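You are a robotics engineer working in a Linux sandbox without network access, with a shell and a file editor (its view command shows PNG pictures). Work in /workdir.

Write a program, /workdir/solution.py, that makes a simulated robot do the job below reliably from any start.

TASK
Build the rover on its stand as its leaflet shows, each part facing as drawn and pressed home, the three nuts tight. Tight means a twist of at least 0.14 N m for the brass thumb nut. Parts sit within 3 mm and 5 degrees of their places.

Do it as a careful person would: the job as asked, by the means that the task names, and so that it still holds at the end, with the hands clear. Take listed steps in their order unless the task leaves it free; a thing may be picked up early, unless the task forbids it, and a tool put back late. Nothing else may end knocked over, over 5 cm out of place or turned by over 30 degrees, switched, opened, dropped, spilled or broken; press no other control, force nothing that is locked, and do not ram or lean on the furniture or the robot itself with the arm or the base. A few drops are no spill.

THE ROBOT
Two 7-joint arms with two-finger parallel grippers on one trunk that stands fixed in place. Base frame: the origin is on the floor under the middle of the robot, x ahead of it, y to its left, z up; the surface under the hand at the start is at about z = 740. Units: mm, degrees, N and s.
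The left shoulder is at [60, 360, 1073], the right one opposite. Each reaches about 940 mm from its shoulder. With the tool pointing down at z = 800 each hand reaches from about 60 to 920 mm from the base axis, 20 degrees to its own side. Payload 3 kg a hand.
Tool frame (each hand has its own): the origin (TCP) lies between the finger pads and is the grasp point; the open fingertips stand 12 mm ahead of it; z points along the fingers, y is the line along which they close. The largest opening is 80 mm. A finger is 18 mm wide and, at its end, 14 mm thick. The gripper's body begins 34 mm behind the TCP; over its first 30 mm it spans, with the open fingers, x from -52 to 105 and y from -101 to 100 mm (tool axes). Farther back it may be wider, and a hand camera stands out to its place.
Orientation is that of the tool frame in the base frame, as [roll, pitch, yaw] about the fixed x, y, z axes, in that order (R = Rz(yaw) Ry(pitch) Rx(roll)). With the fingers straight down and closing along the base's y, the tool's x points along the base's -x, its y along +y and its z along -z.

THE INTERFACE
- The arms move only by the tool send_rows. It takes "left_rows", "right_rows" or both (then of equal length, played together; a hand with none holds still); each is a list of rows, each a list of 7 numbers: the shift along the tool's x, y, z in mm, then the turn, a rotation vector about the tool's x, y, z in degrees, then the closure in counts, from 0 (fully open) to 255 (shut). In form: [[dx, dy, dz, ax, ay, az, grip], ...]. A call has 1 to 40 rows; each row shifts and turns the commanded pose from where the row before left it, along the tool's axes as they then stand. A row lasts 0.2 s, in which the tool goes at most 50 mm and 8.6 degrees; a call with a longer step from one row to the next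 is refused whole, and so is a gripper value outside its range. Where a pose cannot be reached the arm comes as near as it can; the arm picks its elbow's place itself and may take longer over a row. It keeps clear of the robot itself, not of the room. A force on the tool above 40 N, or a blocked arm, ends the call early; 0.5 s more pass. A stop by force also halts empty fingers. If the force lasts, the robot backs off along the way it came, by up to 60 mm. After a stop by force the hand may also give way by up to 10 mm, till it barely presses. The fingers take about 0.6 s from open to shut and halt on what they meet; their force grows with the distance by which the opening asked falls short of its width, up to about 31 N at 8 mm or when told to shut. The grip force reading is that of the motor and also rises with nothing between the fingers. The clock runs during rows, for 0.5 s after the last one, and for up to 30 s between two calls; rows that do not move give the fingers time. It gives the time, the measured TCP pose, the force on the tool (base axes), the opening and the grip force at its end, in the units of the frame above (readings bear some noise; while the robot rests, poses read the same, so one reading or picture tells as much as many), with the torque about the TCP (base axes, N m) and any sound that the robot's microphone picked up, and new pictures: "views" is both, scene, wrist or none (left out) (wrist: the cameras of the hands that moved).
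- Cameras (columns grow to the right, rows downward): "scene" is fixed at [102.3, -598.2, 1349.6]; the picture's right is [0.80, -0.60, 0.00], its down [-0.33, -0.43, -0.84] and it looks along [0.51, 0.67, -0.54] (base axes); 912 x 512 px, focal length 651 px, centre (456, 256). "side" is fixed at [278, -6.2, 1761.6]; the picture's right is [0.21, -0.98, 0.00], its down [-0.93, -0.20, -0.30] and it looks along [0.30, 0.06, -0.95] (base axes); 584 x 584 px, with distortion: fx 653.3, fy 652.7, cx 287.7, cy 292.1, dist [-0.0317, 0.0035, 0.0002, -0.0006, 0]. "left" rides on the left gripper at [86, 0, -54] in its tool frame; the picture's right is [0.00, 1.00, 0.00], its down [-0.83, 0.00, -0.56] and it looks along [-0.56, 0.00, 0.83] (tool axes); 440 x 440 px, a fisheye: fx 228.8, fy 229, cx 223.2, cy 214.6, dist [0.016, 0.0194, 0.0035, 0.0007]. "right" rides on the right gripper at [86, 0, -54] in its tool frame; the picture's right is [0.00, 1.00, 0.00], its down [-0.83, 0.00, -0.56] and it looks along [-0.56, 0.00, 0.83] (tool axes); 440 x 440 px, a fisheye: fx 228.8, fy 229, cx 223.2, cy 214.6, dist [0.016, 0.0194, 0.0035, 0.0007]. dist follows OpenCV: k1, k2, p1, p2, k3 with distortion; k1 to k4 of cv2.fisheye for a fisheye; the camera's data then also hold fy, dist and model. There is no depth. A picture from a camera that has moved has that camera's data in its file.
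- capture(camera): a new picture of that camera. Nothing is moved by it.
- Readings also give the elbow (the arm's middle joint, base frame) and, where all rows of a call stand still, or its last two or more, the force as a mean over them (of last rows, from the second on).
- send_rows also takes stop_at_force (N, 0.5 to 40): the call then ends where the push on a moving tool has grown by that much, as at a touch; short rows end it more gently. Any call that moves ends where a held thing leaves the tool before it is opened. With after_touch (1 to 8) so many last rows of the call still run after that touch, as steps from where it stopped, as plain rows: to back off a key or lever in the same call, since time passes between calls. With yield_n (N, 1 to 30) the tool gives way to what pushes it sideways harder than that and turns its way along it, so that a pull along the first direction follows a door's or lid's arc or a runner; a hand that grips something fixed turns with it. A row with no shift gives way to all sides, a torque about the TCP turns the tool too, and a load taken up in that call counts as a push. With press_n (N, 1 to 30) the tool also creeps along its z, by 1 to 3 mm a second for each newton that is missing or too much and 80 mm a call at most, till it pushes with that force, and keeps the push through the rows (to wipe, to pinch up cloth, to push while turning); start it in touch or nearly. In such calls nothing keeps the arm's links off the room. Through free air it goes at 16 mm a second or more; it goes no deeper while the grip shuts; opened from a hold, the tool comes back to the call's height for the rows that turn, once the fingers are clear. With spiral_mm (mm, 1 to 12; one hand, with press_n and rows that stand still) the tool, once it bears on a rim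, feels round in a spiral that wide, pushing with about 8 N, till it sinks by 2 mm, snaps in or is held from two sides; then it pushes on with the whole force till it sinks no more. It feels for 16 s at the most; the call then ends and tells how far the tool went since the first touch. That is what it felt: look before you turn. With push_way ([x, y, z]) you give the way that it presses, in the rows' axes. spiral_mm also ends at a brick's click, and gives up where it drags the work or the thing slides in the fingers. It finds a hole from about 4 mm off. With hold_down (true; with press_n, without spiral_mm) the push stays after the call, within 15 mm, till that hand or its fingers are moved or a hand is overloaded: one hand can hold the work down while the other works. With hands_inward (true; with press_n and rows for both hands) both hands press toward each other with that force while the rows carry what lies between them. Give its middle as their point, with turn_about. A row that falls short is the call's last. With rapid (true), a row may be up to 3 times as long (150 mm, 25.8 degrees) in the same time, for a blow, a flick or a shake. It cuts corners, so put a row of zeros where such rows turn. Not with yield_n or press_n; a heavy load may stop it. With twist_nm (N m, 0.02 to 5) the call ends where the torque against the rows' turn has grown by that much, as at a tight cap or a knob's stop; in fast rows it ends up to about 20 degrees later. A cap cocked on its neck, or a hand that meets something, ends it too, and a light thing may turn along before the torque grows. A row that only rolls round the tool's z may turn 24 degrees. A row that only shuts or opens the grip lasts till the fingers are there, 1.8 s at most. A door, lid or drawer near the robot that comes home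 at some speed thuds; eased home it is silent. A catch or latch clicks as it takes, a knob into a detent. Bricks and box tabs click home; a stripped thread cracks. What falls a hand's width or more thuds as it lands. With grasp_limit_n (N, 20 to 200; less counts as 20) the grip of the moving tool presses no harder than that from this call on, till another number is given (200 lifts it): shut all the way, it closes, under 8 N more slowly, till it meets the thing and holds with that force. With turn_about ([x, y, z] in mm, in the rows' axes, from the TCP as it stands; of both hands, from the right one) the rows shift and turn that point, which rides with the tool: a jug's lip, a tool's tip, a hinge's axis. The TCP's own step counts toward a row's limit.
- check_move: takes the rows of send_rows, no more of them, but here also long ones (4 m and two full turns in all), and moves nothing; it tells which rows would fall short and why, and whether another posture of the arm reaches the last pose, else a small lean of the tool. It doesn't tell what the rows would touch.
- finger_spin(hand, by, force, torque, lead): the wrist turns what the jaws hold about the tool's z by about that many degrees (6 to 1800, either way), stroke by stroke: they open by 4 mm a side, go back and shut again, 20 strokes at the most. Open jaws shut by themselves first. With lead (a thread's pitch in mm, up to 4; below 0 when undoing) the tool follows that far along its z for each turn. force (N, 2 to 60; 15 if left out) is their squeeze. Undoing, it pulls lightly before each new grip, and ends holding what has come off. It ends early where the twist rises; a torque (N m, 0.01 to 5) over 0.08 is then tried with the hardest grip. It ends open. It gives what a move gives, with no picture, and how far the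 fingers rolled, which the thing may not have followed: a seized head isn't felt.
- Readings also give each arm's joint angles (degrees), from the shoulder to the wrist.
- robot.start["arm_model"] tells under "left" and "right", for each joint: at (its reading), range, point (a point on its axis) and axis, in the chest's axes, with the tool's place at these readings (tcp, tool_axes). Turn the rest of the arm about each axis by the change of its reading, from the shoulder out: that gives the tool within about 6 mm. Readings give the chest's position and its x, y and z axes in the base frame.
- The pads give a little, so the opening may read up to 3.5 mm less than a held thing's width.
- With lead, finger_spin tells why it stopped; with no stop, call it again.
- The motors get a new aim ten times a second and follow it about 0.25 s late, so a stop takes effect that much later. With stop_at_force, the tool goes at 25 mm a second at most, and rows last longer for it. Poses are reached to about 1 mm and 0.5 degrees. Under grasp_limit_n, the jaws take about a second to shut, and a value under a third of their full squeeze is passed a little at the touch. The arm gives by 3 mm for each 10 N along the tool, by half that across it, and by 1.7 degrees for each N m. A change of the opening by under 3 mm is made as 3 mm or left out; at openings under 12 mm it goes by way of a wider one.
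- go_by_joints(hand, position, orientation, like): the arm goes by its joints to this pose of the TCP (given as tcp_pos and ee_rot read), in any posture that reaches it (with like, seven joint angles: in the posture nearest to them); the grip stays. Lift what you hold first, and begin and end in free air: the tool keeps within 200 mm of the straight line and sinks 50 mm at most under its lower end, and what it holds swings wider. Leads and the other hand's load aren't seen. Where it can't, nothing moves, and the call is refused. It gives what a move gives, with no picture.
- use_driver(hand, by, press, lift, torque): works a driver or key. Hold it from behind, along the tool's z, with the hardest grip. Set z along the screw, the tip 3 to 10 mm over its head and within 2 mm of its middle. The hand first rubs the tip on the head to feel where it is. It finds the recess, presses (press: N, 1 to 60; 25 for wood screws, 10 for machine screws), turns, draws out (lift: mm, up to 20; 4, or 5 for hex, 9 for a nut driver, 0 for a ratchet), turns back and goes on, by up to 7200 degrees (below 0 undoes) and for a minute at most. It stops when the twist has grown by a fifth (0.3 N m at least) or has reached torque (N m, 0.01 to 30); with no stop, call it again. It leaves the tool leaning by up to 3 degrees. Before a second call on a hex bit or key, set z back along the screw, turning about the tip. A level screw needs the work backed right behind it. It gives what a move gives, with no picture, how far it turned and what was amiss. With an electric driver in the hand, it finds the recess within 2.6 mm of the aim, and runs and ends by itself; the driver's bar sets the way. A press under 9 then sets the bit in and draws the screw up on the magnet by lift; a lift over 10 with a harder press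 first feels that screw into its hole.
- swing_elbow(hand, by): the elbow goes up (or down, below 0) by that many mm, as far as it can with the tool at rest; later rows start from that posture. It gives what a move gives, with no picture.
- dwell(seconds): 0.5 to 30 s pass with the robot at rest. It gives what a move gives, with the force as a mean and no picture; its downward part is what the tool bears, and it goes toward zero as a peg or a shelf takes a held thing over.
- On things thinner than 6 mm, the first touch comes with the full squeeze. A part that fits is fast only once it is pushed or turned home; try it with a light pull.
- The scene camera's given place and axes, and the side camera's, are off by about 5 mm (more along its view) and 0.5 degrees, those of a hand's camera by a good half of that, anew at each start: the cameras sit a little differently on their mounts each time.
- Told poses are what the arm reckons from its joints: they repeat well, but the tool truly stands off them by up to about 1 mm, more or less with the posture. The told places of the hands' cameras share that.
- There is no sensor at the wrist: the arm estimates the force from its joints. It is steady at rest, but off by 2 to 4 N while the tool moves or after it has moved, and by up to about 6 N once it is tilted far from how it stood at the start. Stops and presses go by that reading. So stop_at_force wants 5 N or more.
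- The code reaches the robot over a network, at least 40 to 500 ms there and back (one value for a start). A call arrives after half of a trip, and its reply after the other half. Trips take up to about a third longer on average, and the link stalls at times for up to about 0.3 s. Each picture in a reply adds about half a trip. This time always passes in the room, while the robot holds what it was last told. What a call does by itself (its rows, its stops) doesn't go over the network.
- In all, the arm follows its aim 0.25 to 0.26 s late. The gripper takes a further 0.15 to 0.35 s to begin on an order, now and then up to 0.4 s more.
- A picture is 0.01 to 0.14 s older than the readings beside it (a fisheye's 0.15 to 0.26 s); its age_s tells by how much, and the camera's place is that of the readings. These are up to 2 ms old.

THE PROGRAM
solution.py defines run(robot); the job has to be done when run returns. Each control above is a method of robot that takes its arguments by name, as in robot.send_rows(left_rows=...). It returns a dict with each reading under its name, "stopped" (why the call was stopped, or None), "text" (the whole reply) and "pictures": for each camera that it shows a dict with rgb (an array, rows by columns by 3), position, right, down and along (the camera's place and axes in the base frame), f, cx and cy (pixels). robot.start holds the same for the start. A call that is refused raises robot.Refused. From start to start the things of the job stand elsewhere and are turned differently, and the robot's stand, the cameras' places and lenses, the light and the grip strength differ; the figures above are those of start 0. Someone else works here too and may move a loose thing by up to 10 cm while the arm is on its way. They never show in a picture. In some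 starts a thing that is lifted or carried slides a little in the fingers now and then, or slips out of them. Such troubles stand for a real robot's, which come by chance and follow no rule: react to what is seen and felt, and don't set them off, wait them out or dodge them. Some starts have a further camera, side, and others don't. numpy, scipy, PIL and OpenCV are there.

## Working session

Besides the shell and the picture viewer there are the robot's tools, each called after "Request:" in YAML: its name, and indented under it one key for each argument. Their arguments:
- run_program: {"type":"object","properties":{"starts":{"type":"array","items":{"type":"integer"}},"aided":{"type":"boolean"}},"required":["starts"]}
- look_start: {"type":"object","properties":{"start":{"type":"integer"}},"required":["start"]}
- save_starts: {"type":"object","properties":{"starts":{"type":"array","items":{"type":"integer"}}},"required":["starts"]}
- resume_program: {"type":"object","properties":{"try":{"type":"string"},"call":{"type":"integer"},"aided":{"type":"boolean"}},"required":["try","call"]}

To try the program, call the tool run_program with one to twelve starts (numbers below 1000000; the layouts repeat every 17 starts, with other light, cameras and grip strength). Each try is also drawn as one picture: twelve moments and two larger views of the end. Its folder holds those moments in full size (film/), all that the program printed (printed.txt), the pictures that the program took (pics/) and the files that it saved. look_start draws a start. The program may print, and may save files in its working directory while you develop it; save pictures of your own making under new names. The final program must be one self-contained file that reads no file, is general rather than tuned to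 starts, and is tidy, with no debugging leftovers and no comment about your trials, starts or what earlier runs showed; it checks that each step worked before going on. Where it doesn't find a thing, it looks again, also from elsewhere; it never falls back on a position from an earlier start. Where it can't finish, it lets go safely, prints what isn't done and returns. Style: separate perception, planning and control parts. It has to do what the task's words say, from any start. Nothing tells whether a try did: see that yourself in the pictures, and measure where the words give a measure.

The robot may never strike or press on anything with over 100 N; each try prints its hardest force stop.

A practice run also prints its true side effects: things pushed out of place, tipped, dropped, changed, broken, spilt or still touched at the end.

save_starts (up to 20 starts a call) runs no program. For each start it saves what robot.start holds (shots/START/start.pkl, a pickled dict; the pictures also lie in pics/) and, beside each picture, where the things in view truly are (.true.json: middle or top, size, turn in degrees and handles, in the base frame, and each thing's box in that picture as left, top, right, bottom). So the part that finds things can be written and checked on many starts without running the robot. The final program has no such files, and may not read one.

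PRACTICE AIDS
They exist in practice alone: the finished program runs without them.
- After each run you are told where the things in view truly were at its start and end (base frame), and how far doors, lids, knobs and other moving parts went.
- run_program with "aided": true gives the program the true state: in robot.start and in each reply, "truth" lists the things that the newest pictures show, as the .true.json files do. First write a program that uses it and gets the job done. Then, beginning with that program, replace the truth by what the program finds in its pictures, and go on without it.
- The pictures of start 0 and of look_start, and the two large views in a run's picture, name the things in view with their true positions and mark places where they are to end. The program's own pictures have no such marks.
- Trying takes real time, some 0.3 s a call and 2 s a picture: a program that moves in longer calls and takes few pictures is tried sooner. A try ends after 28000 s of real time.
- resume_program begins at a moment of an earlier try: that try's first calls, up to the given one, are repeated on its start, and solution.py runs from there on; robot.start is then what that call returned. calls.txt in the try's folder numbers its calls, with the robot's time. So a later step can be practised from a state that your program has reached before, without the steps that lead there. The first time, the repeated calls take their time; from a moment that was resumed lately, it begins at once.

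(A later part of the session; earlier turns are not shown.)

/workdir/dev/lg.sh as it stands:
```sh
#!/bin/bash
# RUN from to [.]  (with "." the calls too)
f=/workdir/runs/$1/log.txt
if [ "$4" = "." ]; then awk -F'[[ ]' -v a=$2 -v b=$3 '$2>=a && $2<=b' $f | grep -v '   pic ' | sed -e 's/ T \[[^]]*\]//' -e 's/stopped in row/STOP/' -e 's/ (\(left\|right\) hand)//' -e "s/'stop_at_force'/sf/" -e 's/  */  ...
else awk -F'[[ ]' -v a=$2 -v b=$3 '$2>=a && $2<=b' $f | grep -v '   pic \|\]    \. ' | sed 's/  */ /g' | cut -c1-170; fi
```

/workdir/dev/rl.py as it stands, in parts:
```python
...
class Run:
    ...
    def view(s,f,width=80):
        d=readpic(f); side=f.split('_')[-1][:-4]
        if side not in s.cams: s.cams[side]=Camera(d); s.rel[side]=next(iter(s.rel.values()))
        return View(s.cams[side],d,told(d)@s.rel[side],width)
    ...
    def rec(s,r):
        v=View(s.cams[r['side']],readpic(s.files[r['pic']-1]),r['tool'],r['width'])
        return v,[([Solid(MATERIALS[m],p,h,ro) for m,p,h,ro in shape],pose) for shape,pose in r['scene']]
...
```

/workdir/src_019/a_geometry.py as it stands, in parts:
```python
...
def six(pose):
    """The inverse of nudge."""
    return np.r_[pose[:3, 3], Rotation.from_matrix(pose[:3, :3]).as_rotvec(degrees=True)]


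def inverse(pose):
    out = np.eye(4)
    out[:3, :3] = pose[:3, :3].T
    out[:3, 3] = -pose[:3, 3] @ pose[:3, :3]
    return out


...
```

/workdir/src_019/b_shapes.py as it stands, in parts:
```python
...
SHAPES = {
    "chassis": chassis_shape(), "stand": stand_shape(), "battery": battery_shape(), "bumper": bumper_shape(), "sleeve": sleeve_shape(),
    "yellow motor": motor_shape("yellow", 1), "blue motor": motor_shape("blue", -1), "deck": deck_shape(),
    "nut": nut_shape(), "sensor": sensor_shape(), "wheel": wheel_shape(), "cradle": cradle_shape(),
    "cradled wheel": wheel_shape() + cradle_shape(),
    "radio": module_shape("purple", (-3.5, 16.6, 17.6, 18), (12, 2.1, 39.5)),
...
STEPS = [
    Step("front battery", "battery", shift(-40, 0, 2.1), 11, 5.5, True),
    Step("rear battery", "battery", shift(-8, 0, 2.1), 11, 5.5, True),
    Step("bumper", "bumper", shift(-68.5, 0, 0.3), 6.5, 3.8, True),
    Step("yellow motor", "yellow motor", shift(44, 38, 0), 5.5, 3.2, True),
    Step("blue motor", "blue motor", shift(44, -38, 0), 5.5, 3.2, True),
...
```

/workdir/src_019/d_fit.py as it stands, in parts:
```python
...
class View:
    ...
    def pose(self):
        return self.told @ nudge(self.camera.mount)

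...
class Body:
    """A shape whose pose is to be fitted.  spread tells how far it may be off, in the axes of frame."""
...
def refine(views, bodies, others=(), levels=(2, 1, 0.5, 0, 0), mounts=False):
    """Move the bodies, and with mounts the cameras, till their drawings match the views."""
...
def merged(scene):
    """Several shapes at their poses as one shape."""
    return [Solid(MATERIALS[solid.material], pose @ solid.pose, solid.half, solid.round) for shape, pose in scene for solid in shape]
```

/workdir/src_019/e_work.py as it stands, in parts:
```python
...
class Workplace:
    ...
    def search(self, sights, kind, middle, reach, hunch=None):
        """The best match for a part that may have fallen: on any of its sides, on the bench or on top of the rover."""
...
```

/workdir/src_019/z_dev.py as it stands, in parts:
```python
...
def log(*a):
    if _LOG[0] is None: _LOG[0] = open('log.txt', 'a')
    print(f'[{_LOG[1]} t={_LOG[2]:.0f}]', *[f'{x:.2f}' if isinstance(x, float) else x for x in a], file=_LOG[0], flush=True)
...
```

```bash
cd /workdir && cat > dev/t_lean.py <<'EOF'
exec(open('/workdir/dev/rl.py').read())
for name in sys.argv[1:]:
    r=Run(name); recs=[x for x in r.R if x['label']=='rover'][-1:]
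    if not recs: continue
    k=recs[0]['pic']; rec=recs[0]
    views=[r.view(f,rec['width']) for f in r.files[k-3:k]]
    out=name
    for step in STEPS[12:15]:
        others=merged([(SHAPES['chassis'],np.eye(4))]+[(SHAPES[s.kind],s.seat) for s in STEPS if s is not step])
        C=rec['scene'][0][1]
        rover=Body(others,C,(1,)*6); part=Body(SHAPES[step.kind],C@step.seat,(1,1,2,6,6,4))
        refine(views,[part,rover],[(SHAPES['stand'],r.stand)],(2,2,1,1,0.5,0.5,0,0,0))
        out+=f'  {step.kind} {six(inverse(rover.pose@step.seat)@part.pose).round(1)}'
    print(out,flush=True)
EOF
python3 dev/t_lean.py 019_start198 019_start200 019_start190 019_start191 019_start192 019_start194; dev/lg.sh 019_start198 866 882 . 170; dev/lg.sh 019_start200 856 870 . 170
```

```text
019_start198  sensor [-0.8  0.7  1.5  1.3  0.8 -0. ]  driver [-0.2 -0.1  2.  -0.2  1.1 -0.3]  radio [-0.4 -0.1  1.4 -5.8  0.4 -0.2]
019_start200  sensor [-0.9  0.9  0.8  1.6  0.9  0.2]  driver [ 0.  -0.3  1.6  0.2  0.3 -0.2]  radio [-0.3 -0.2  1.1 -3.5 -0.   0.5]
019_start190  sensor [-1.5  0.5  1.6  0.8  1.9  0.4]  driver [-0.5  0.3  1.8  0.2  0.7 -0.4]  radio [-0.6  0.3  1.7  1.9  0.3  0.3]
019_start191  sensor [-0.5  0.3  1.5  0.2  0.7 -0.1]  driver [-0.   0.   1.4  0.5 -0.1 -0.8]  radio [-0.1  0.3  0.9  0.6  0.4  0.9]
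019_start192  sensor [-0.4  0.7  0.6  0.6  0.6 -0.3]  driver [ 0.1 -0.2  1.3 -0.1  0.8  0.4]  radio [-0.4  0.2  1.1  0.7 -0.2  0.4]
019_start194  sensor [-0.5  0.6  0.6  0.9  0.6  0.1]  driver [-0.3 -0.4  0.8 -0.1  1.   0.9]  radio [ 0.1 -0.2  0.2 -1.3 -2.7 -0.1]
[866 t=1513] . r n=3 {sf: 7} [ 707.9 -103.1 828.2] yaw=-90 err=3.4/0.3 w=32.8 F [0.2 1.2 1. ] q [ -2 51 32 86 -38 58 -46] 
[867 t=1514] . r n=2 [ 707.9 -103.4 828.2] yaw=-90 err=3.7/0.4 w=32.8 F [0. 1. 0.9] q [ -2 51 32 86 -38 58 -46] 
[868 t=1516] . r n=2 [ 708.6 -100.4 830.1] yaw=-90 err=0.4/0.5 w=32.8 F [-0.2 -0.7 -0.4] q [ -2 51 32 86 -38 58 -46] 
[869 t=1517] . r n=2 [ 708.7 -100.1 830.1] yaw=-90 err=0.5/0.5 w=32.8 F [-1.8 0.5 0.4] q [ -2 51 32 85 -38 59 -46] 
[870 t=1518] . r n=5 {sf: 7} [ 708.6 -100.1 828.1] yaw=-90 err=10.3/0.5 w=32.8 F [-0.2 -0.1 2.8] q [ -2 51 32 85 -38 58 -46] STOP 4: touch
[871 t=1520] . r n=4 {sf: 7} [ 708.7 -100.3 826. ] yaw=-90 err=8.3/0.2 w=32.8 F [-0.4 -0.6 0.7] q [ -2 51 32 85 -38 58 -46] STOP 4: touch
[872 t=1522] . r n=3 {sf: 7} [ 708.7 -100.3 826. ] yaw=-90 err=8.3/0.2 w=32.8 F [-0.6 -0.1 0.4] q [ -2 51 32 85 -38 58 -46] STOP 3: touch
[872 t=1522] felt radio module 5.34
[873 t=1528] . r n=3 {'press_n': 14, 'spiral_mm': 3.5} [708.8 -99.5 825.2] yaw=-90 err=1.1/0.5 w=32.8 F [-1. 0.4 0.7] q [ -1 51 32 85 -38 58 -46] STOP 3: it sank and bear
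[873 t=1528] spiral radio module 4.56 lateral [0.5 0.7 4.6] False
[874 t=1530] . r n=3 [708.8 -99.5 825.2] yaw=-90 err=5.1/0.1 w=32.8 F [-4.4 -1.4 9.7] q [ -1 51 31 85 -38 58 -46] 
[875 t=1531] . r n=3 [708.7 -99.9 821.3] yaw=-90 err=5.4/0.1 w=32.8 F [-5.7 -1.7 12.3] q [ -1 52 31 85 -38 58 -46] heard: snap
[876 t=1532] . r n=3 [708.7 -99.9 821.4] yaw=-90 err=0.1/0.1 w=32.8 F [-1.8 0.6 3.9] q [ -1 52 31 85 -38 58 -46] 
[876 t=1532] pressed radio module 0.76 True
[877 t=1534] . r n=2 [708.8 -99.7 820.3] yaw=-90 err=1.1/0.1 w=37.8 F [-1.2 0.7 1.3] q [ -1 52 31 85 -38 58 -46] 
[878 t=1536] . r n=5 [ 709.1 -100. 880.4] yaw=-90 err=1.0/0.2 w=37.8 F [-0.8 -0.1 -0.9] q [ -2 46 33 85 -35 62 -48] 
[879 t=1537] . r n=1 [709.1 -99.9 880.2] yaw=-90 err=1.2/0.1 w=37.8 F [-1.1 0.3 -0.5] q [ -2 46 33 85 -35 62 -48] 
[880 t=1537] seat radio module 0.89 [0.2 0.6 1.5] rover [ 0.1 0.8 0.1 0. -0.2 -0.2]
[880 t=1537] DONE radio module True
[880 t=1537] ===== left wheel
[881 t=1544] . r n=15 [ 430.1 -598.4 1029.6] yaw=155 err=1.7/0.1 w=37.8 F [-2.1 0.5 1. ] q [-46 -16 13 142 4 53 -11] 
[882 t=1546] . r n=2 [ 429.9 -599.6 1029.6] yaw=155 err=0.6/0.1 w=37.8 F [-1.3 0.9 0.2] q [-46 -16 13 142 4 53 -11] 
[882 t=1546] take wheel [605.4 96.2 771. ] left cost 1.9 tilt -6 rough False width 55.6 pick 0.1 open 72 place 1.2 [517. 27. 12. -75.] [682. 52. 7. -67.]
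[856 t=1370] . r n=3 {sf: 7} [714.1 -2.7 825.6] yaw=180 err=0.7/0.2 w=20.8 F [1.2 0.2 0.5] q [ 14 55 20 74 -20 54 38] 
[857 t=1371] . r n=2 [714.2 -2.8 825.7] yaw=180 err=0.6/0.2 w=20.8 F [1.2 0.2 0.5] q [ 14 55 20 74 -20 54 38] 
[858 t=1372] . r n=2 [714.8 -4. 825.5] yaw=180 err=0.9/0.2 w=20.8 F [ 1.3 -0.2 0.2] q [ 14 55 20 74 -20 54 38] 
[859 t=1373] . r n=2 [714.1 -2.7 825.5] yaw=-180 err=0.7/0.3 w=20.8 F [ 1.2 -0.5 0.4] q [ 14 55 20 74 -20 54 38] 
[860 t=1375] . r n=5 {sf: 7} [715. -2.3 822.5] yaw=-180 err=9.2/0.4 w=20.8 F [ 2.1 -0.5 2.7] q [ 15 56 20 73 -20 55 38] STOP 5: touch
[861 t=1376] . r n=4 {sf: 7} [715. -2.3 822.5] yaw=-180 err=9.2/0.3 w=20.8 F [ 2.2 -0.4 2.7] q [ 15 55 20 73 -20 55 38] STOP 4: touch
[861 t=1376] felt radio module 6.29
[862 t=1389] . r n=3 {'press_n': 14, 'spiral_mm': 3.5} [716. -1.3 820.2] yaw=-180 err=2.7/0.6 w=20.8 F [ 2.1 -0.7 2. ] q [ 16 56 19 72 -20 56 38] STOP 3: it sank and bear
[862 t=1389] spiral radio module 4.02 lateral [1.4 1.7 4. ] False
[863 t=1390] . r n=3 [716.1 -1.3 820.2] yaw=-180 err=5.2/0.0 w=20.8 F [-0.8 -2.9 9. ] q [ 16 56 19 72 -20 56 38] 
[864 t=1392] . r n=3 [716.1 -1.3 816.2] yaw=-180 err=6.0/0.1 w=20.8 F [ 0.5 -2.6 10.1] q [ 16 56 19 72 -20 55 38] heard: snap
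[865 t=1393] . r n=3 [716.2 -1.3 816.3] yaw=-180 err=0.2/0.1 w=20.8 F [ 1. -2.1 0.9] q [ 16 56 19 72 -19 55 38] 
[865 t=1393] pressed radio module 0.13 True
[866 t=1394] . r n=2 [716.5 -0.5 816.1] yaw=-180 err=0.9/0.1 w=25.9 F [2. 0.6 0.4] q [ 16 57 19 72 -20 56 38] 
[867 t=1396] . r n=5 [716.4 -0.7 876.3] yaw=-180 err=0.6/0.1 w=25.9 F [ 0.4 0.9 -0.9] q [ 15 51 20 72 -18 60 37] 
[868 t=1397] . r n=1 [716.3 -0.6 876.1] yaw=-180 err=0.7/0.1 w=25.9 F [ 0.4 1. -0.8] q [ 16 51 19 72 -18 60 37] 
[869 t=1397] seat radio module 0.88 [0.6 0. 1.4] rover [ 0.5 0.9 0.2 0. -0. 0. ]
[869 t=1397] DONE radio module True
[869 t=1397] ===== left wheel
[870 t=1403] . r n=16 [ 427.6 -598.3 1028.3] yaw=155 err=3.4/0.2 w=25.9 F [0.7 1.2 1.1] q [-30 -16 -3 142 -1 53 -8] 
```

```bash
cd /workdir && ls runs/019_start198 | head; cat > dev/t_spir.py <<'EOF'
import glob,re,collections,numpy as np
np.set_printoptions(suppress=True,precision=1,linewidth=200)
D=collections.defaultdict(list); N=collections.Counter(); F=collections.Counter()
for f in sorted(glob.glob('/workdir/runs/01[4-9]_start*/log.txt')+glob.glob('/workdir/runs/02*_start*/log.txt')):
    t=open(f).read()
    for name in set(re.findall(r'felt (.*?) -?\d',t)):
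        N[name]+=1
        sp=re.findall(rf'spiral {name} (\S+) lateral \[(.*?)\]',t)
        if sp: D[name].append((f.split('/')[-2],[(float(a),np.array(b.split(),float)) for a,b in sp]))
for name in N:
    L=np.array([s[-1][1] for _,s in D[name]]).reshape(-1,3)
    print(f'{name:14s} n={N[name]} spiral={len(D[name])} multi={sum(len(s)>1 for _,s in D[name])}', 'mean',L.mean(0) if len(L) else '', 'sd',L.std(0) if len(L) else '', [r[4:] for r,s in D[name] if len(s)>1])
EOF
python3 dev/t_spir.py; ls runs | grep '^01[789]' | xargs -n 18 -P 2 python3 dev/t_lean.py > /tmp/lean.txt; sed 's/  */ /g' /tmp/lean.txt | sort
```

```text
calls.txt
film
film.png
log.txt
pics
printed.txt
solution.py
views.pkl
rear battery   n=60 spiral=8 multi=0 mean [ 0.1 -0.2  1.2] sd [0.4 0.8 1.4] []
left nut       n=60 spiral=1 multi=1 mean [ 1.3 -2.6 11.2] sd [0. 0. 0.] ['start179']
front battery  n=60 spiral=7 multi=0 mean [-0.3 -0.7  1.6] sd [0.6 0.6 1.2] []
sensor         n=53 spiral=44 multi=0 mean [-0.6  1.5  1.2] sd [0.9 1.2 0.6] []
left sleeve    n=63 spiral=9 multi=0 mean [-0.4 -0.  -0. ] sd [0.7 0.8 0.3] []
right sleeve   n=62 spiral=11 multi=0 mean [-0.2 -0.4 -0.1] sd [0.4 0.7 0.1] []
yellow motor   n=60 spiral=15 multi=0 mean [-1.6  0.3  0.9] sd [1.  0.6 0.7] []
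rear nut       n=60 spiral=1 multi=0 mean [-0.3 -0.8  6.2] sd [0. 0. 0.] []
right nut      n=59 spiral=0 multi=0 mean  sd  []
radio module   n=52 spiral=52 multi=6 mean [-0.1  0.4  2.7] sd [1. 1. 2.] ['start148', 'start149', 'start161', 'start165', 'start168', 'start198']
left wheel     n=52 spiral=0 multi=0 mean  sd  []
right wheel    n=52 spiral=7 multi=0 mean [ 0.5  0.5 -0.1] sd [1.2 1.  1.5] []
blue motor     n=60 spiral=21 multi=0 mean [-0.9 -0.1  0.7] sd [1.4 0.8 0.9] []
rear sleeve    n=63 spiral=8 multi=0 mean [-0.8 -0.   0. ] sd [0.5 0.5 0.5] []
deck           n=60 spiral=8 multi=0 mean [-1.   0.3  0. ] sd [1.  1.  0.6] []
driver module  n=52 spiral=36 multi=0 mean [-0.5  0.6  1.2] sd [0.9 1.1 0.7] []
bumper         n=60 spiral=30 multi=0 mean [-0.7 -0.2  1. ] sd [1.6 0.8 0.4] []
017_start167 sensor [-0.5 0.5 0.4 0.2 1. -0.4] driver [-0.3 -0.2 1.4 -0. 0.2 0.4] radio [-0.2 0.3 0.4 -0.3 -0.3 0.8]
017_start168 sensor [-1.5 0.4 1.8 0. 1.8 0.2] driver [-0.5 0.5 2.4 0.4 0.8 -0.4] radio [-0.3 0.2 1.6 3. 1.3 0.7]
017_start169 sensor [-0.8 1. 1. 1.4 1. 0.8] driver [-0.2 0.2 1.8 0.3 0.3 -0.2] radio [-0. 0. 0.7 0.2 -1.1 -0.1]
017_start170 sensor [-0.3 0.8 -0. 1. 0.7 -0. ] driver [-0. -0.4 1.3 0. 0.2 0.2] radio [-0.1 0.3 0.2 -0.1 0.8 0.1]
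017_start171 sensor [-0.6 0.4 0.6 0.6 0.9 0.2] driver [-0.1 -0.6 1.1 -0.4 0.5 -0.5] radio [-0.4 -0. 0.3 -0.4 1.2 -0.3]
017_start172 sensor [-0.3 0.5 0.6 0.7 0.6 0.2] driver [-0.6 -0.5 0.6 0.3 1.3 0.5] radio [-0.5 0.5 0.4 -1.2 -1.7 0.4]
017_start173 sensor [-0.8 0.4 0.1 0.3 1.3 -0.1] driver [ 0. -0.4 1.3 -0.4 0.5 -1.1] radio [-0.6 -0.1 1.7 0.7 1. 0.4]
017_start174 sensor [-0.9 0.8 1.2 1.5 1.3 -0.3] driver [-0.3 -0.2 1.5 -0.1 0.7 -0.3] radio [-0.5 0.1 1. 0.9 -0.3 1.4]
017_start176 sensor [-0.6 0.2 1.8 -0. 0.7 -0.1] driver [-0.3 0.1 2.4 0.4 0.4 -0.7] radio [-0.2 0.3 0.9 0.9 2. -0.3]
017_start179 sensor [ 1.9 -2. 1.5 -5.3 -9.1 -4.8] driver [ 1.2 2.3 4.2 -2.9 1.5 1.4] radio [ -5.7 2.7 0.5 2.2 1.7 -11.3]
017_start182 sensor [-1. 0.5 1.6 0.5 0.8 0.1] driver [-0.6 0.1 0.9 -0.1 1.3 -0.1] radio [-0.3 0.4 0.3 1.6 -0.8 0.2]
017_start189 sensor [-0.9 0.9 1.8 2.5 0.2 1. ] driver [-0.7 0.2 1.7 0.7 1.2 0.5] radio [-0.2 0.1 0.9 0.7 -0.2 1.6]
018_start177 sensor [-1.2 0.4 1. 0.6 1.9 -0. ] driver [-0.1 -0.1 1.5 -0.1 0.3 -0.5] radio [-0.5 0.3 1.1 0.8 0.1 0.8]
018_start178 sensor [-0.6 0.9 0.9 0.2 0.6 -0.3] driver [ 0.1 0.2 2.1 0.6 -0.1 -0.1] radio [ 0. 0. 1.1 0.5 -0.2 1.1]
018_start180 sensor [-1. 0.5 1.4 0.8 1. 0.2] driver [-0.4 0.3 1.8 0.3 0.3 -0.3] radio [-0.4 0.4 1.3 1.5 -0.5 1.7]
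018_start183 sensor [-1.4 0.8 1.6 0.4 1.6 0. ] driver [ 0.3 -0.1 1.8 0. 0.6 -0.4] radio [-0.3 -0.2 1.5 -0.4 0.3 1. ]
018_start184 sensor [-0.6 0.6 1.1 0.1 0.8 -0.4] driver [ 0.1 -0.3 1.4 -0.3 0.5 -0.1] radio [-0.3 0. -0. -0.3 0.2 0.5]
018_start185 sensor [-0.6 1. 1.4 1.6 1.1 -0.1] driver [-0. -0.1 1.6 0.1 0.4 -0. ] radio [-0.3 0.3 0.3 0.7 0.4 -1.6]
018_start186 sensor [-0.6 1.1 0.5 1.9 0.5 0.1] driver [ 0.1 0.1 2.2 -0.1 0.3 -0.1] radio [-0. 0.1 1.8 1.3 -1.2 0.8]
018_start187 sensor [-0.8 1. 1.3 1.7 1.6 0.3] driver [ 0.2 -0.5 0.9 -0.4 0.2 -0.4] radio [-0.3 0.2 1.1 0.4 -3.5 0.3]
018_start188 sensor [-1.1 0.9 0.9 1.7 1.4 0.2] driver [-0. 0.1 1.9 0.3 0.1 -0.3] radio [-0.3 0.2 1.4 -0.1 0.3 0.2]
018_start196 sensor [-0.7 0.7 1.2 1.3 0.8 0.5] driver [ 0. -0.1 1. -0.1 0.4 -0.2] radio [-0.6 0.2 1.3 0.2 -2.3 0.2]
019_start190 sensor [-1.5 0.5 1.6 0.8 1.9 0.4] driver [-0.5 0.3 1.8 0.2 0.7 -0.4] radio [-0.6 0.3 1.7 1.9 0.3 0.3]
019_start191 sensor [-0.5 0.3 1.5 0.2 0.7 -0.1] driver [-0. 0. 1.4 0.5 -0.1 -0.8] radio [-0.1 0.3 0.9 0.6 0.4 0.9]
019_start192 sensor [-0.4 0.7 0.6 0.6 0.6 -0.3] driver [ 0.1 -0.2 1.3 -0.1 0.8 0.4] radio [-0.4 0.2 1.1 0.7 -0.2 0.4]
019_start193 sensor [-0.9 0.7 0.2 0.7 1.2 -0.2] driver [-0.3 0. 1.5 0.2 0.5 -0.3] radio [-0.4 0.2 0.7 0.5 0.1 1.1]
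019_start194 sensor [-0.5 0.6 0.6 0.9 0.6 0.1] driver [-0.3 -0.4 0.8 -0.1 1. 0.9] radio [ 0.1 -0.2 0.2 -1.3 -2.7 -0.1]
019_start195 sensor [-1. 0.7 1.2 0.5 1.6 -0.1] driver [ 0.1 -0.3 1.3 -0.2 0.1 -0.7] radio [-0.3 0.2 0.9 1.2 0.9 0.8]
019_start197 sensor [-0.9 0.7 1.3 1.6 0.8 0.4] driver [-0.5 0. 1.5 0.1 0.8 -0. ] radio [-0.5 0.2 0.7 -0. 0.1 0.1]
019_start198 sensor [-0.8 0.7 1.5 1.3 0.8 -0. ] driver [-0.2 -0.1 2. -0.2 1.1 -0.3] radio [-0.4 -0.1 1.4 -5.8 0.4 -0.2]
019_start199 sensor [-0.6 0.2 1.4 0.7 0.5 0.5] driver [-0.5 -0.2 0.5 0.2 1.4 -0.3] radio [-0.3 0.3 0.4 1.1 -0.8 0.5]
019_start200 sensor [-0.9 0.9 0.8 1.6 0.9 0.2] driver [ 0. -0.3 1.6 0.2 0.3 -0.2] radio [-0.3 -0.2 1.1 -3.5 -0. 0.5]
019_start201 sensor [-1.1 1. 1.5 1.7 2.2 -0.2] driver [-0.3 -0.2 1.3 0.2 1.2 -0. ] radio [-0.7 0.2 0.8 0.3 0.5 -0.1]
019_start202 sensor [-0.5 0.2 1.9 0.2 0.9 0.3] driver [-0.4 -0.1 1.5 0.1 0.6 0.5] radio [-0.4 0.5 0.7 0.5 1.1 0. ]
```

```bash
cd /workdir && cat > dev/t_spir2.py <<'EOF'
import glob,re,collections,sys,numpy as np
np.set_printoptions(suppress=True,precision=1,linewidth=200)
name=sys.argv[1]
for f in sorted(glob.glob('/workdir/runs/01[7-9]_start*/log.txt')+glob.glob('/workdir/runs/02*_start*/log.txt')):
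    L=open(f).read().splitlines()
    i=[n for n,l in enumerate(L) if f'felt {name}' in l]
    if not i: continue
    take=[l for l in L[:i[0]] if ' take ' in l][-1]; m=re.search(r'\] (left|right) cost.*tilt (\S+) rough \S+ width (\S+)',take)
    n=i[0]; pos=lambda l:np.array(re.search(r'\[ *(\d+\.\d* +-?\d+\.\d* +\d+\.\d* *)\]',l)[1].split(),float); T=lambda l:int(re.search(r't=(\d+)',l)[1])
    out=f"{f.split('/')[-2][9:]:4s} {m[1][0]} tilt {m[2]:>3s} w {m[3]} {re.search(r'yaw=(\S+)',L[n-1])[0]:9s} felt {L[n].split()[-1]}"
    if 'spiral_mm' in L[n+1]:
        out+=f' | {T(L[n+1])-T(L[n])}s moved {pos(L[n+1])-pos(L[n-1])} ' + L[n+2].split(name)[1]
        n+=2
    k=n+1
    while k<len(L) and 'pressed' not in L[k] and 'felt' not in L[k]: k+=1
    out+=f' pushes {k-n-2} '+(L[k].split(name)[-1] if k<len(L) else '')
    print(re.sub(' +',' ',out))
EOF
python3 dev/t_spir2.py "radio module"; echo; python3 dev/t_spir2.py "driver module" | head -24; echo;  python3 dev/t_spir2.py "sensor" | head -24
```

```text
167 r tilt 0 w 33.7 yaw=-90 felt 5.99 | 9s moved [-1.2 -0.7 -6.5] -0.51 lateral [-1.3 -0.3 -0.5] True pushes 1 -0.51 True
168 r tilt 0 w 21.8 yaw=-180 felt 7.60 | 10s moved [-4.2 1.4 -1.1] 6.51 lateral [-4.1 1.5 6.5] False pushes 10 8.63
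169 l tilt 0 w 33.7 yaw=90 felt 6.29 | 10s moved [ 0.9 0.3 -2.2] 4.09 lateral [ 1. -0.3 4.1] False pushes 2 -0.21 True
170 r tilt 0 w 33.7 yaw=-90 felt 4.21 | 5s moved [ 0.9 0.3 -0.6] 3.61 lateral [1.4 1.6 3.6] False pushes 2 -0.39 True
171 l tilt 0 w 21.8 yaw=-0 felt 6.41 | 6s moved [-2.1 -1.1 -6.8] -0.28 lateral [-1.9 -0.5 -0.3] True pushes 1 -0.29 True
172 r tilt -18 w 33.7 yaw=-90 felt 5.79 | 10s moved [-0.7 1. -2.3] 3.51 lateral [-0.7 1.9 3.5] False pushes 2 -0.29 True
173 r tilt 0 w 21.8 yaw=0 felt 6.81 | 7s moved [-2.3 -0.3 -6.5] 0.36 lateral [-2.3 -0.5 0.4] True pushes 1 0.34 True
174 r tilt 6 w 33.7 yaw=-90 felt 6.50 | 7s moved [-1.5 -0.4 -2.6] 3.88 lateral [-1.6 0.5 3.9] False pushes 2 0.08 True
176 r tilt 0 w 33.7 yaw=-90 felt 6.71 | 11s moved [-0.8 1.9 -6.9] -0.19 lateral [-0.3 2.3 -0.2] True pushes 1 -0.19 True
182 r tilt -6 w 33.7 yaw=-90 felt 6.58 | 6s moved [-1.3 0. -2.7] 3.90 lateral [-0.6 -0.1 3.9] False pushes 2 0.10 True
189 r tilt -18 w 33.7 yaw=-90 felt 6.20 | 11s moved [-0.2 -0.6 -6.1] 0.14 lateral [ 0.2 -0.7 0.1] True pushes 1 0.14 True
177 r tilt 0 w 33.7 yaw=-90 felt 4.89 | 9s moved [-0.7 0.2 -4.8] 0.08 lateral [-0.3 0.6 0.1] True pushes 1 0.08 True
178 r tilt 0 w 21.8 yaw=-0 felt 6.91 | 9s moved [-0.6 -0.6 -2.8] 4.08 lateral [-0.7 0.3 4.1] False pushes 2 0.10 True
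180 r tilt 6 w 33.7 yaw=-90 felt 4.59 | 7s moved [-0.3 -1.2 0.2] 4.78 lateral [ 0.3 -0.4 4.8] False pushes 3 -0.12 True
183 r tilt 0 w 21.8 yaw=180 felt 6.58 | 7s moved [ 0.3 -0.3 -6.6] 0.09 lateral [ 0.6 -0. 0.1] True pushes 1 0.08 True
184 r tilt 0 w 33.7 yaw=-90 felt 6.39 | 13s moved [ 0.2 1.1 -2.4] 3.99 lateral [-0.4 2.4 4. ] False pushes 2 -0.01 True
185 r tilt 0 w 21.8 yaw=-180 felt 5.28 | 18s moved [-0.1 -0.4 -1.5] 3.77 lateral [0.7 0. 3.8] False pushes 2 -0.14 True
186 l tilt 0 w 33.7 yaw=90 felt 4.99 | 8s moved [-1.1 -0.3 -0.6] 4.39 lateral [-0.8 -0.8 4.4] False pushes 2 0.19 True
187 r tilt 0 w 33.7 yaw=-90 felt 6.97 | 9s moved [-1.4 -1.5 -4. ] 2.96 lateral [-1.7 -1.2 3. ] False pushes 2 -0.24 True
188 l tilt 0 w 21.8 yaw=-0 felt 4.97 | 7s moved [ 0.5 -1.1 -1.3] 3.76 lateral [ 0.5 -0.8 3.8] False pushes 2 -0.15 True
196 r tilt -24 w 33.7 yaw=-90 felt 6.51 | 4s moved [-1.6 -0.5 -1.9] 4.62 lateral [-1.8 0. 4.6] False pushes 3 -0.08 True
190 r tilt 0 w 21.8 yaw=-0 felt 6.68 | 4s moved [-0.9 -0.6 -2.7] 3.91 lateral [-0.6 0. 3.9] False pushes 2 0.32 True
191 r tilt 6 w 33.7 yaw=-90 felt 6.30 | 13s moved [-0.2 0.2 -6.7] -0.40 lateral [ 0.1 1.2 -0.4] True pushes 1 -0.40 True
192 r tilt -18 w 33.7 yaw=-90 felt 8.70 | 3s moved [-0.2 -0.5 -8.1] 0.64 lateral [ 0.3 -0.5 0.6] True pushes 1 0.54 True
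193 r tilt 0 w 33.7 yaw=-90 felt 4.92 | 8s moved [-0.6 1.4 -0.6] 4.32 lateral [-0.2 1.4 4.3] False pushes 2 0.12 True
194 r tilt 0 w 33.7 yaw=-90 felt 8.66 | 9s moved [-1.3 -0.7 -7.7] 0.94 lateral [-1.3 -0.9 0.9] True pushes 1 0.94 True
195 r tilt 0 w 21.8 yaw=-0 felt 6.59 | 11s moved [-0.6 -0.4 -6.5] 0.19 lateral [-1.1 -0.3 0.2] True pushes 1 0.17 True
197 r tilt 6 w 33.7 yaw=-90 felt 6.30 | 6s moved [-0.4 0.8 -6.8] -0.50 lateral [-0.6 1.3 -0.5] True pushes 1 -0.50 True
198 r tilt 0 w 33.7 yaw=-90 felt 6.59 | 7s moved [-0.9 -1.4 0.8] 7.38 lateral [-0.3 -1.1 7.4] False pushes 10 6.80
199 r tilt -6 w 33.7 yaw=-90 felt 6.69 | 5s moved [-1. -1.1 -2.9] 3.79 lateral [-0.5 -0.8 3.8] False pushes 2 -0.11 True
200 r tilt 0 w 21.8 yaw=-180 felt 6.29 | 13s moved [ 1. 1. -2.3] 4.02 lateral [1.4 1.7 4. ] False pushes 2 0.13 True
201 r tilt 0 w 33.7 yaw=-90 felt 4.80 | 6s moved [ 0.2 0.9 -0.5] 4.30 lateral [0.1 1.2 4.3] False pushes 2 -0.30 True
202 r tilt 0 w 21.8 yaw=-180 felt 5.10 | 8s moved [-0.1 0.4 -1.1] 3.98 lateral [0.7 0.2 4. ] False pushes 2 -0.11 True

167 l tilt 0 w 33.7 yaw=90 felt 5.10 | 7s moved [-0.1 -0.3 -3.4] 1.71 lateral [-0.5 -0.2 1.7] False pushes 3 0.50 True
168 l tilt 0 w 21.8 yaw=-0 felt 8.67 | 5s moved [-3.7 0.8 -5.1] 3.65 lateral [-3.2 0.2 3.6] False pushes 3 2.55 True
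169 l tilt 0 w 33.7 yaw=90 felt 0.58 pushes 1 1.08 True
170 r tilt 0 w 33.7 yaw=-90 felt 5.60 | 8s moved [ 0.3 0.3 -4. ] 1.58 lateral [0.3 1.3 1.6] False pushes 3 0.58 True
171 r tilt 0 w 33.7 yaw=-91 felt 6.12 | 7s moved [-1.8 0.9 -5.7] 0.42 lateral [-1.7 1.2 0.4] True pushes 1 0.42 True
172 l tilt 12 w 21.8 yaw=-0 felt 5.12 | 8s moved [-1.2 0.7 -3.4] 1.72 lateral [-1.3 1. 1.7] False pushes 2 0.11 True
173 r tilt 0 w 33.7 yaw=-91 felt 4.82 | 3s moved [-0.5 -0.5 -4.4] 0.43 lateral [-1.1 -0. 0.4] True pushes 1 0.43 True
174 r tilt 0 w 33.7 yaw=-90 felt 5.72 | 7s moved [ 0.5 1.7 -4.1] 1.63 lateral [0.3 1.7 1.6] False pushes 3 0.33 True
176 l tilt 0 w 33.7 yaw=89 felt 5.62 | 2s moved [-1.4 0.6 -4.7] 0.92 lateral [-0.9 0.7 0.9] True pushes 1 0.92 True
182 r tilt -18 w 33.7 yaw=-90 felt 1.60 pushes 3 0.39 True
189 l tilt 12 w 21.8 yaw=-0 felt 5.72 | 7s moved [-1.3 0.8 -3.7] 2.05 lateral [-1.5 0.6 2. ] False pushes 3 0.53 True
177 r tilt 0 w 33.7 yaw=-90 felt 1.58 pushes 3 0.28 True
178 r tilt 0 w 21.8 yaw=-0 felt 4.71 | 7s moved [-0.3 0.2 -4.2] 0.49 lateral [-0.1 0.4 0.5] True pushes 1 0.49 True
180 l tilt 0 w 33.7 yaw=90 felt 5.10 | 3s moved [ 0.8 0. -4.8] 0.30 lateral [ 1. -0.1 0.3] True pushes 1 0.30 True
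183 r tilt 0 w 33.7 yaw=-91 felt 1.90 pushes 3 0.70 True
184 r tilt 0 w 33.7 yaw=-90 felt 2.07 pushes 3 0.47 True
185 l tilt 0 w 21.8 yaw=-0 felt 5.24 | 2s moved [-0.8 1. -5.1] 0.25 lateral [-1.2 0.3 0.2] True pushes 1 0.25 True
186 l tilt 0 w 33.7 yaw=90 felt 5.10 | 8s moved [-0.7 -1.2 -3.5] 1.60 lateral [-0.1 -2.2 1.6] False pushes 3 0.40 True
187 r tilt 0 w 33.7 yaw=-90 felt 5.31 | 4s moved [-0.9 -0.3 -4.8] 0.51 lateral [-0.9 0.1 0.5] True pushes 1 0.51 True
188 r tilt 0 w 33.7 yaw=-90 felt 1.49 pushes 2 0.60 True
196 l tilt -6 w 33.7 yaw=90 felt 5.30 | 11s moved [-0.8 -2.1 -3.7] 1.60 lateral [-0.1 -1.9 1.6] False pushes 3 0.40 True
190 r tilt 12 w 33.7 yaw=-90 felt 5.29 | 6s moved [ 0.9 1.9 -3.9] 1.40 lateral [0.8 2.3 1.4] False pushes 3 0.20 True
191 r tilt 0 w 33.7 yaw=-90 felt 6.68 | 5s moved [-0.9 2. -6.5] 0.18 lateral [-0.1 2.3 0.2] True pushes 1 0.18 True
192 r tilt 0 w 33.7 yaw=-90 felt 5.10 | 3s moved [-0.8 0.3 -4.7] 0.41 lateral [-0.4 0.7 0.4] True pushes 1 0.41 True

167 r tilt 0 w 43.4 yaw=-0 felt 6.72 | 5s moved [-3.1 1. -5.3] 1.42 lateral [-2.7 0.9 1.4] False pushes 2 -0.01 True
168 r tilt 6 w 13.4 yaw=-90 felt 6.85 | 10s moved [-2.1 -0.1 -5.7] 1.17 lateral [-1.5 -0.1 1.2] True pushes 1 1.26 True
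169 r tilt 0 w 13.4 yaw=-90 felt 6.72 | 11s moved [ 0.7 2.8 -5.1] 1.62 lateral [0.9 3.2 1.6] False pushes 3 0.52 True
170 r tilt 0 w 13.4 yaw=-90 felt 6.45 | 11s moved [ 0.9 2.7 -4.7] 1.74 lateral [0.4 2.8 1.8] False pushes 3 0.54 True
171 r tilt -12 w 43.4 yaw=-0 felt 6.94 | 6s moved [-2.9 0.1 -5.8] 1.17 lateral [-3. 0.2 1.2] False pushes 2 0.25 True
172 r tilt 0 w 13.4 yaw=-90 felt 6.21 | 8s moved [-0.8 1.8 -4.5] 1.69 lateral [-0.6 1.9 1.7] False pushes 3 0.29 True
173 l tilt 0 w 13.4 yaw=90 felt 5.43 | 2s moved [-1. 0. -4.6] 0.82 lateral [-1.3 -0.2 0.8] True pushes 1 0.82 True
174 r tilt -6 w 13.4 yaw=-90 felt 6.83 | 5s moved [-1.3 3.1 -6.4] 0.42 lateral [-1.6 2.7 0.4] True pushes 1 0.42 True
176 r tilt 0 w 13.4 yaw=-91 felt 7.12 | 7s moved [-1.3 3.9 -5.3] 1.82 lateral [-1. 3.6 1.8] False pushes 2 0.42 True
182 r tilt 0 w 13.4 yaw=-90 felt 6.70 | 12s moved [-0.6 3.2 -5. ] 1.68 lateral [0.2 2.6 1.7] False pushes 3 0.08 True
189 r tilt 0 w 13.4 yaw=-90 felt 1.82 pushes 2 0.72 True
177 r tilt 6 w 43.4 yaw=-0 felt 1.71 pushes 3 0.59 True
178 l tilt 0 w 13.4 yaw=90 felt 1.42 pushes 3 0.42 True
180 r tilt 18 w 13.4 yaw=-90 felt 6.81 | 7s moved [ 1.9 3.2 -4.9] 1.94 lateral [1.1 3.1 2. ] False pushes 2 0.64 True
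183 r tilt 12 w 13.4 yaw=-90 felt 5.34 | 6s moved [-0.1 0.7 -4.8] 0.54 lateral [-0.5 1.9 0.5] True pushes 1 0.54 True
184 r tilt 0 w 43.4 yaw=0 felt 4.74 | 7s moved [-0.3 -0.6 -4.4] 0.28 lateral [-0.1 -0.2 0.3] True pushes 1 0.37 True
185 r tilt 6 w 13.4 yaw=-90 felt 6.02 | 5s moved [-1. 0.6 -4. ] 2.03 lateral [-0.5 1. 2. ] False pushes 2 0.23 True
186 r tilt 0 w 13.4 yaw=-90 felt 6.83 | 5s moved [-1.4 2.5 -5.3] 1.53 lateral [-0.4 2.3 1.5] False pushes 2 0.43 True
187 r tilt 0 w 13.4 yaw=-90 felt 5.72 | 5s moved [-1.1 1.5 -5.8] -0.08 lateral [-1.1 2.2 -0.1] True pushes 1 -0.08 True
188 r tilt -12 w 43.4 yaw=0 felt 5.80 | 11s moved [-1.4 0.8 -4.4] 1.49 lateral [-2.1 -0.1 1.5] False pushes 2 0.08 True
196 l tilt 6 w 13.4 yaw=90 felt 5.32 | 3s moved [-0.2 -0.2 -5.1] 0.21 lateral [-1. -0.3 0.2] True pushes 1 0.21 True
190 l tilt 0 w 13.4 yaw=90 felt 0.52 pushes 1 1.21 True
191 l tilt 0 w 13.4 yaw=90 felt 5.33 | 3s moved [ 0.3 0. -4.6] 0.72 lateral [-0.2 -0.5 0.7] True pushes 1 0.72 True
192 r tilt 0 w 13.4 yaw=-90 felt 5.42 | 10s moved [ 0.4 0.1 -3.5] 1.91 lateral [-0.1 0.6 1.9] False pushes 2 0.41 True
```

```bash
cd /workdir && wc -l src/*.py && ls dev && ls runs | tail -15
```

```text
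   112 src/a_geometry.py
   284 src/b_shapes.py
   208 src/c_render.py
   161 src/d_fit.py
   257 src/e_find.py
   207 src/e_work.py
   427 src/f_plan.py
   167 src/g_arm.py
   543 src/h_job.py
    22 src/z_dev.py
  2388 total
__pycache__
ba0.py
build.py
cal0.npy
cal8.pkl
camlib.py
chassis.pkl
chassis2.pkl
chassis3.pkl
colours.pkl
ctl0.py
ctl1.py
ed.py
fit2.py
fit3.py
fit4.py
fit_chassis.py
fit_parts.py
lay.py
layouts.pkl
lg.sh
lib.py
logview.py
mont.py
names.py
o1.py
o2.py
rl.py
shapes0.py
t_181.py
t_b2.py
t_bench.py
t_bias.py
t_cal.py
t_cal2.py
t_cal3.py
t_cal4.py
t_cal5.py
t_cls.py
t_col.py
t_corner.py
t_corner2.py
t_dbg.py
t_deck.py
t_dist.py
t_find.py
t_gap.py
t_gap2.py
t_hunch.py
t_knock.py
t_lean.py
t_out.py
t_pick.py
t_plan.py
t_rand.py
t_res.py
t_right.py
t_rover.py
t_rover1.py
t_s1.py
t_seat.py
t_seat2.py
t_slide.py
t_spir.py
t_spir2.py
t_st2.py
t_stock.py
t_stuck.py
t_tw.py
t_w.py
true8_12.pkl
true8_13.pkl
true8_14.pkl
true8_2.pkl
true8_22.pkl
true8_4.pkl
true8_7.pkl
true8_8.pkl
true8_9.pkl
vw.py
x_deck.py
x_drop.py
x_edge.py
x_nut.py
x_probe.py
x_tilt.py
018_start187
018_start188
018_start196
019_start190
019_start191
019_start192
019_start193
019_start194
019_start195
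019_start197
019_start198
019_start199
019_start200
019_start201
019_start202
```

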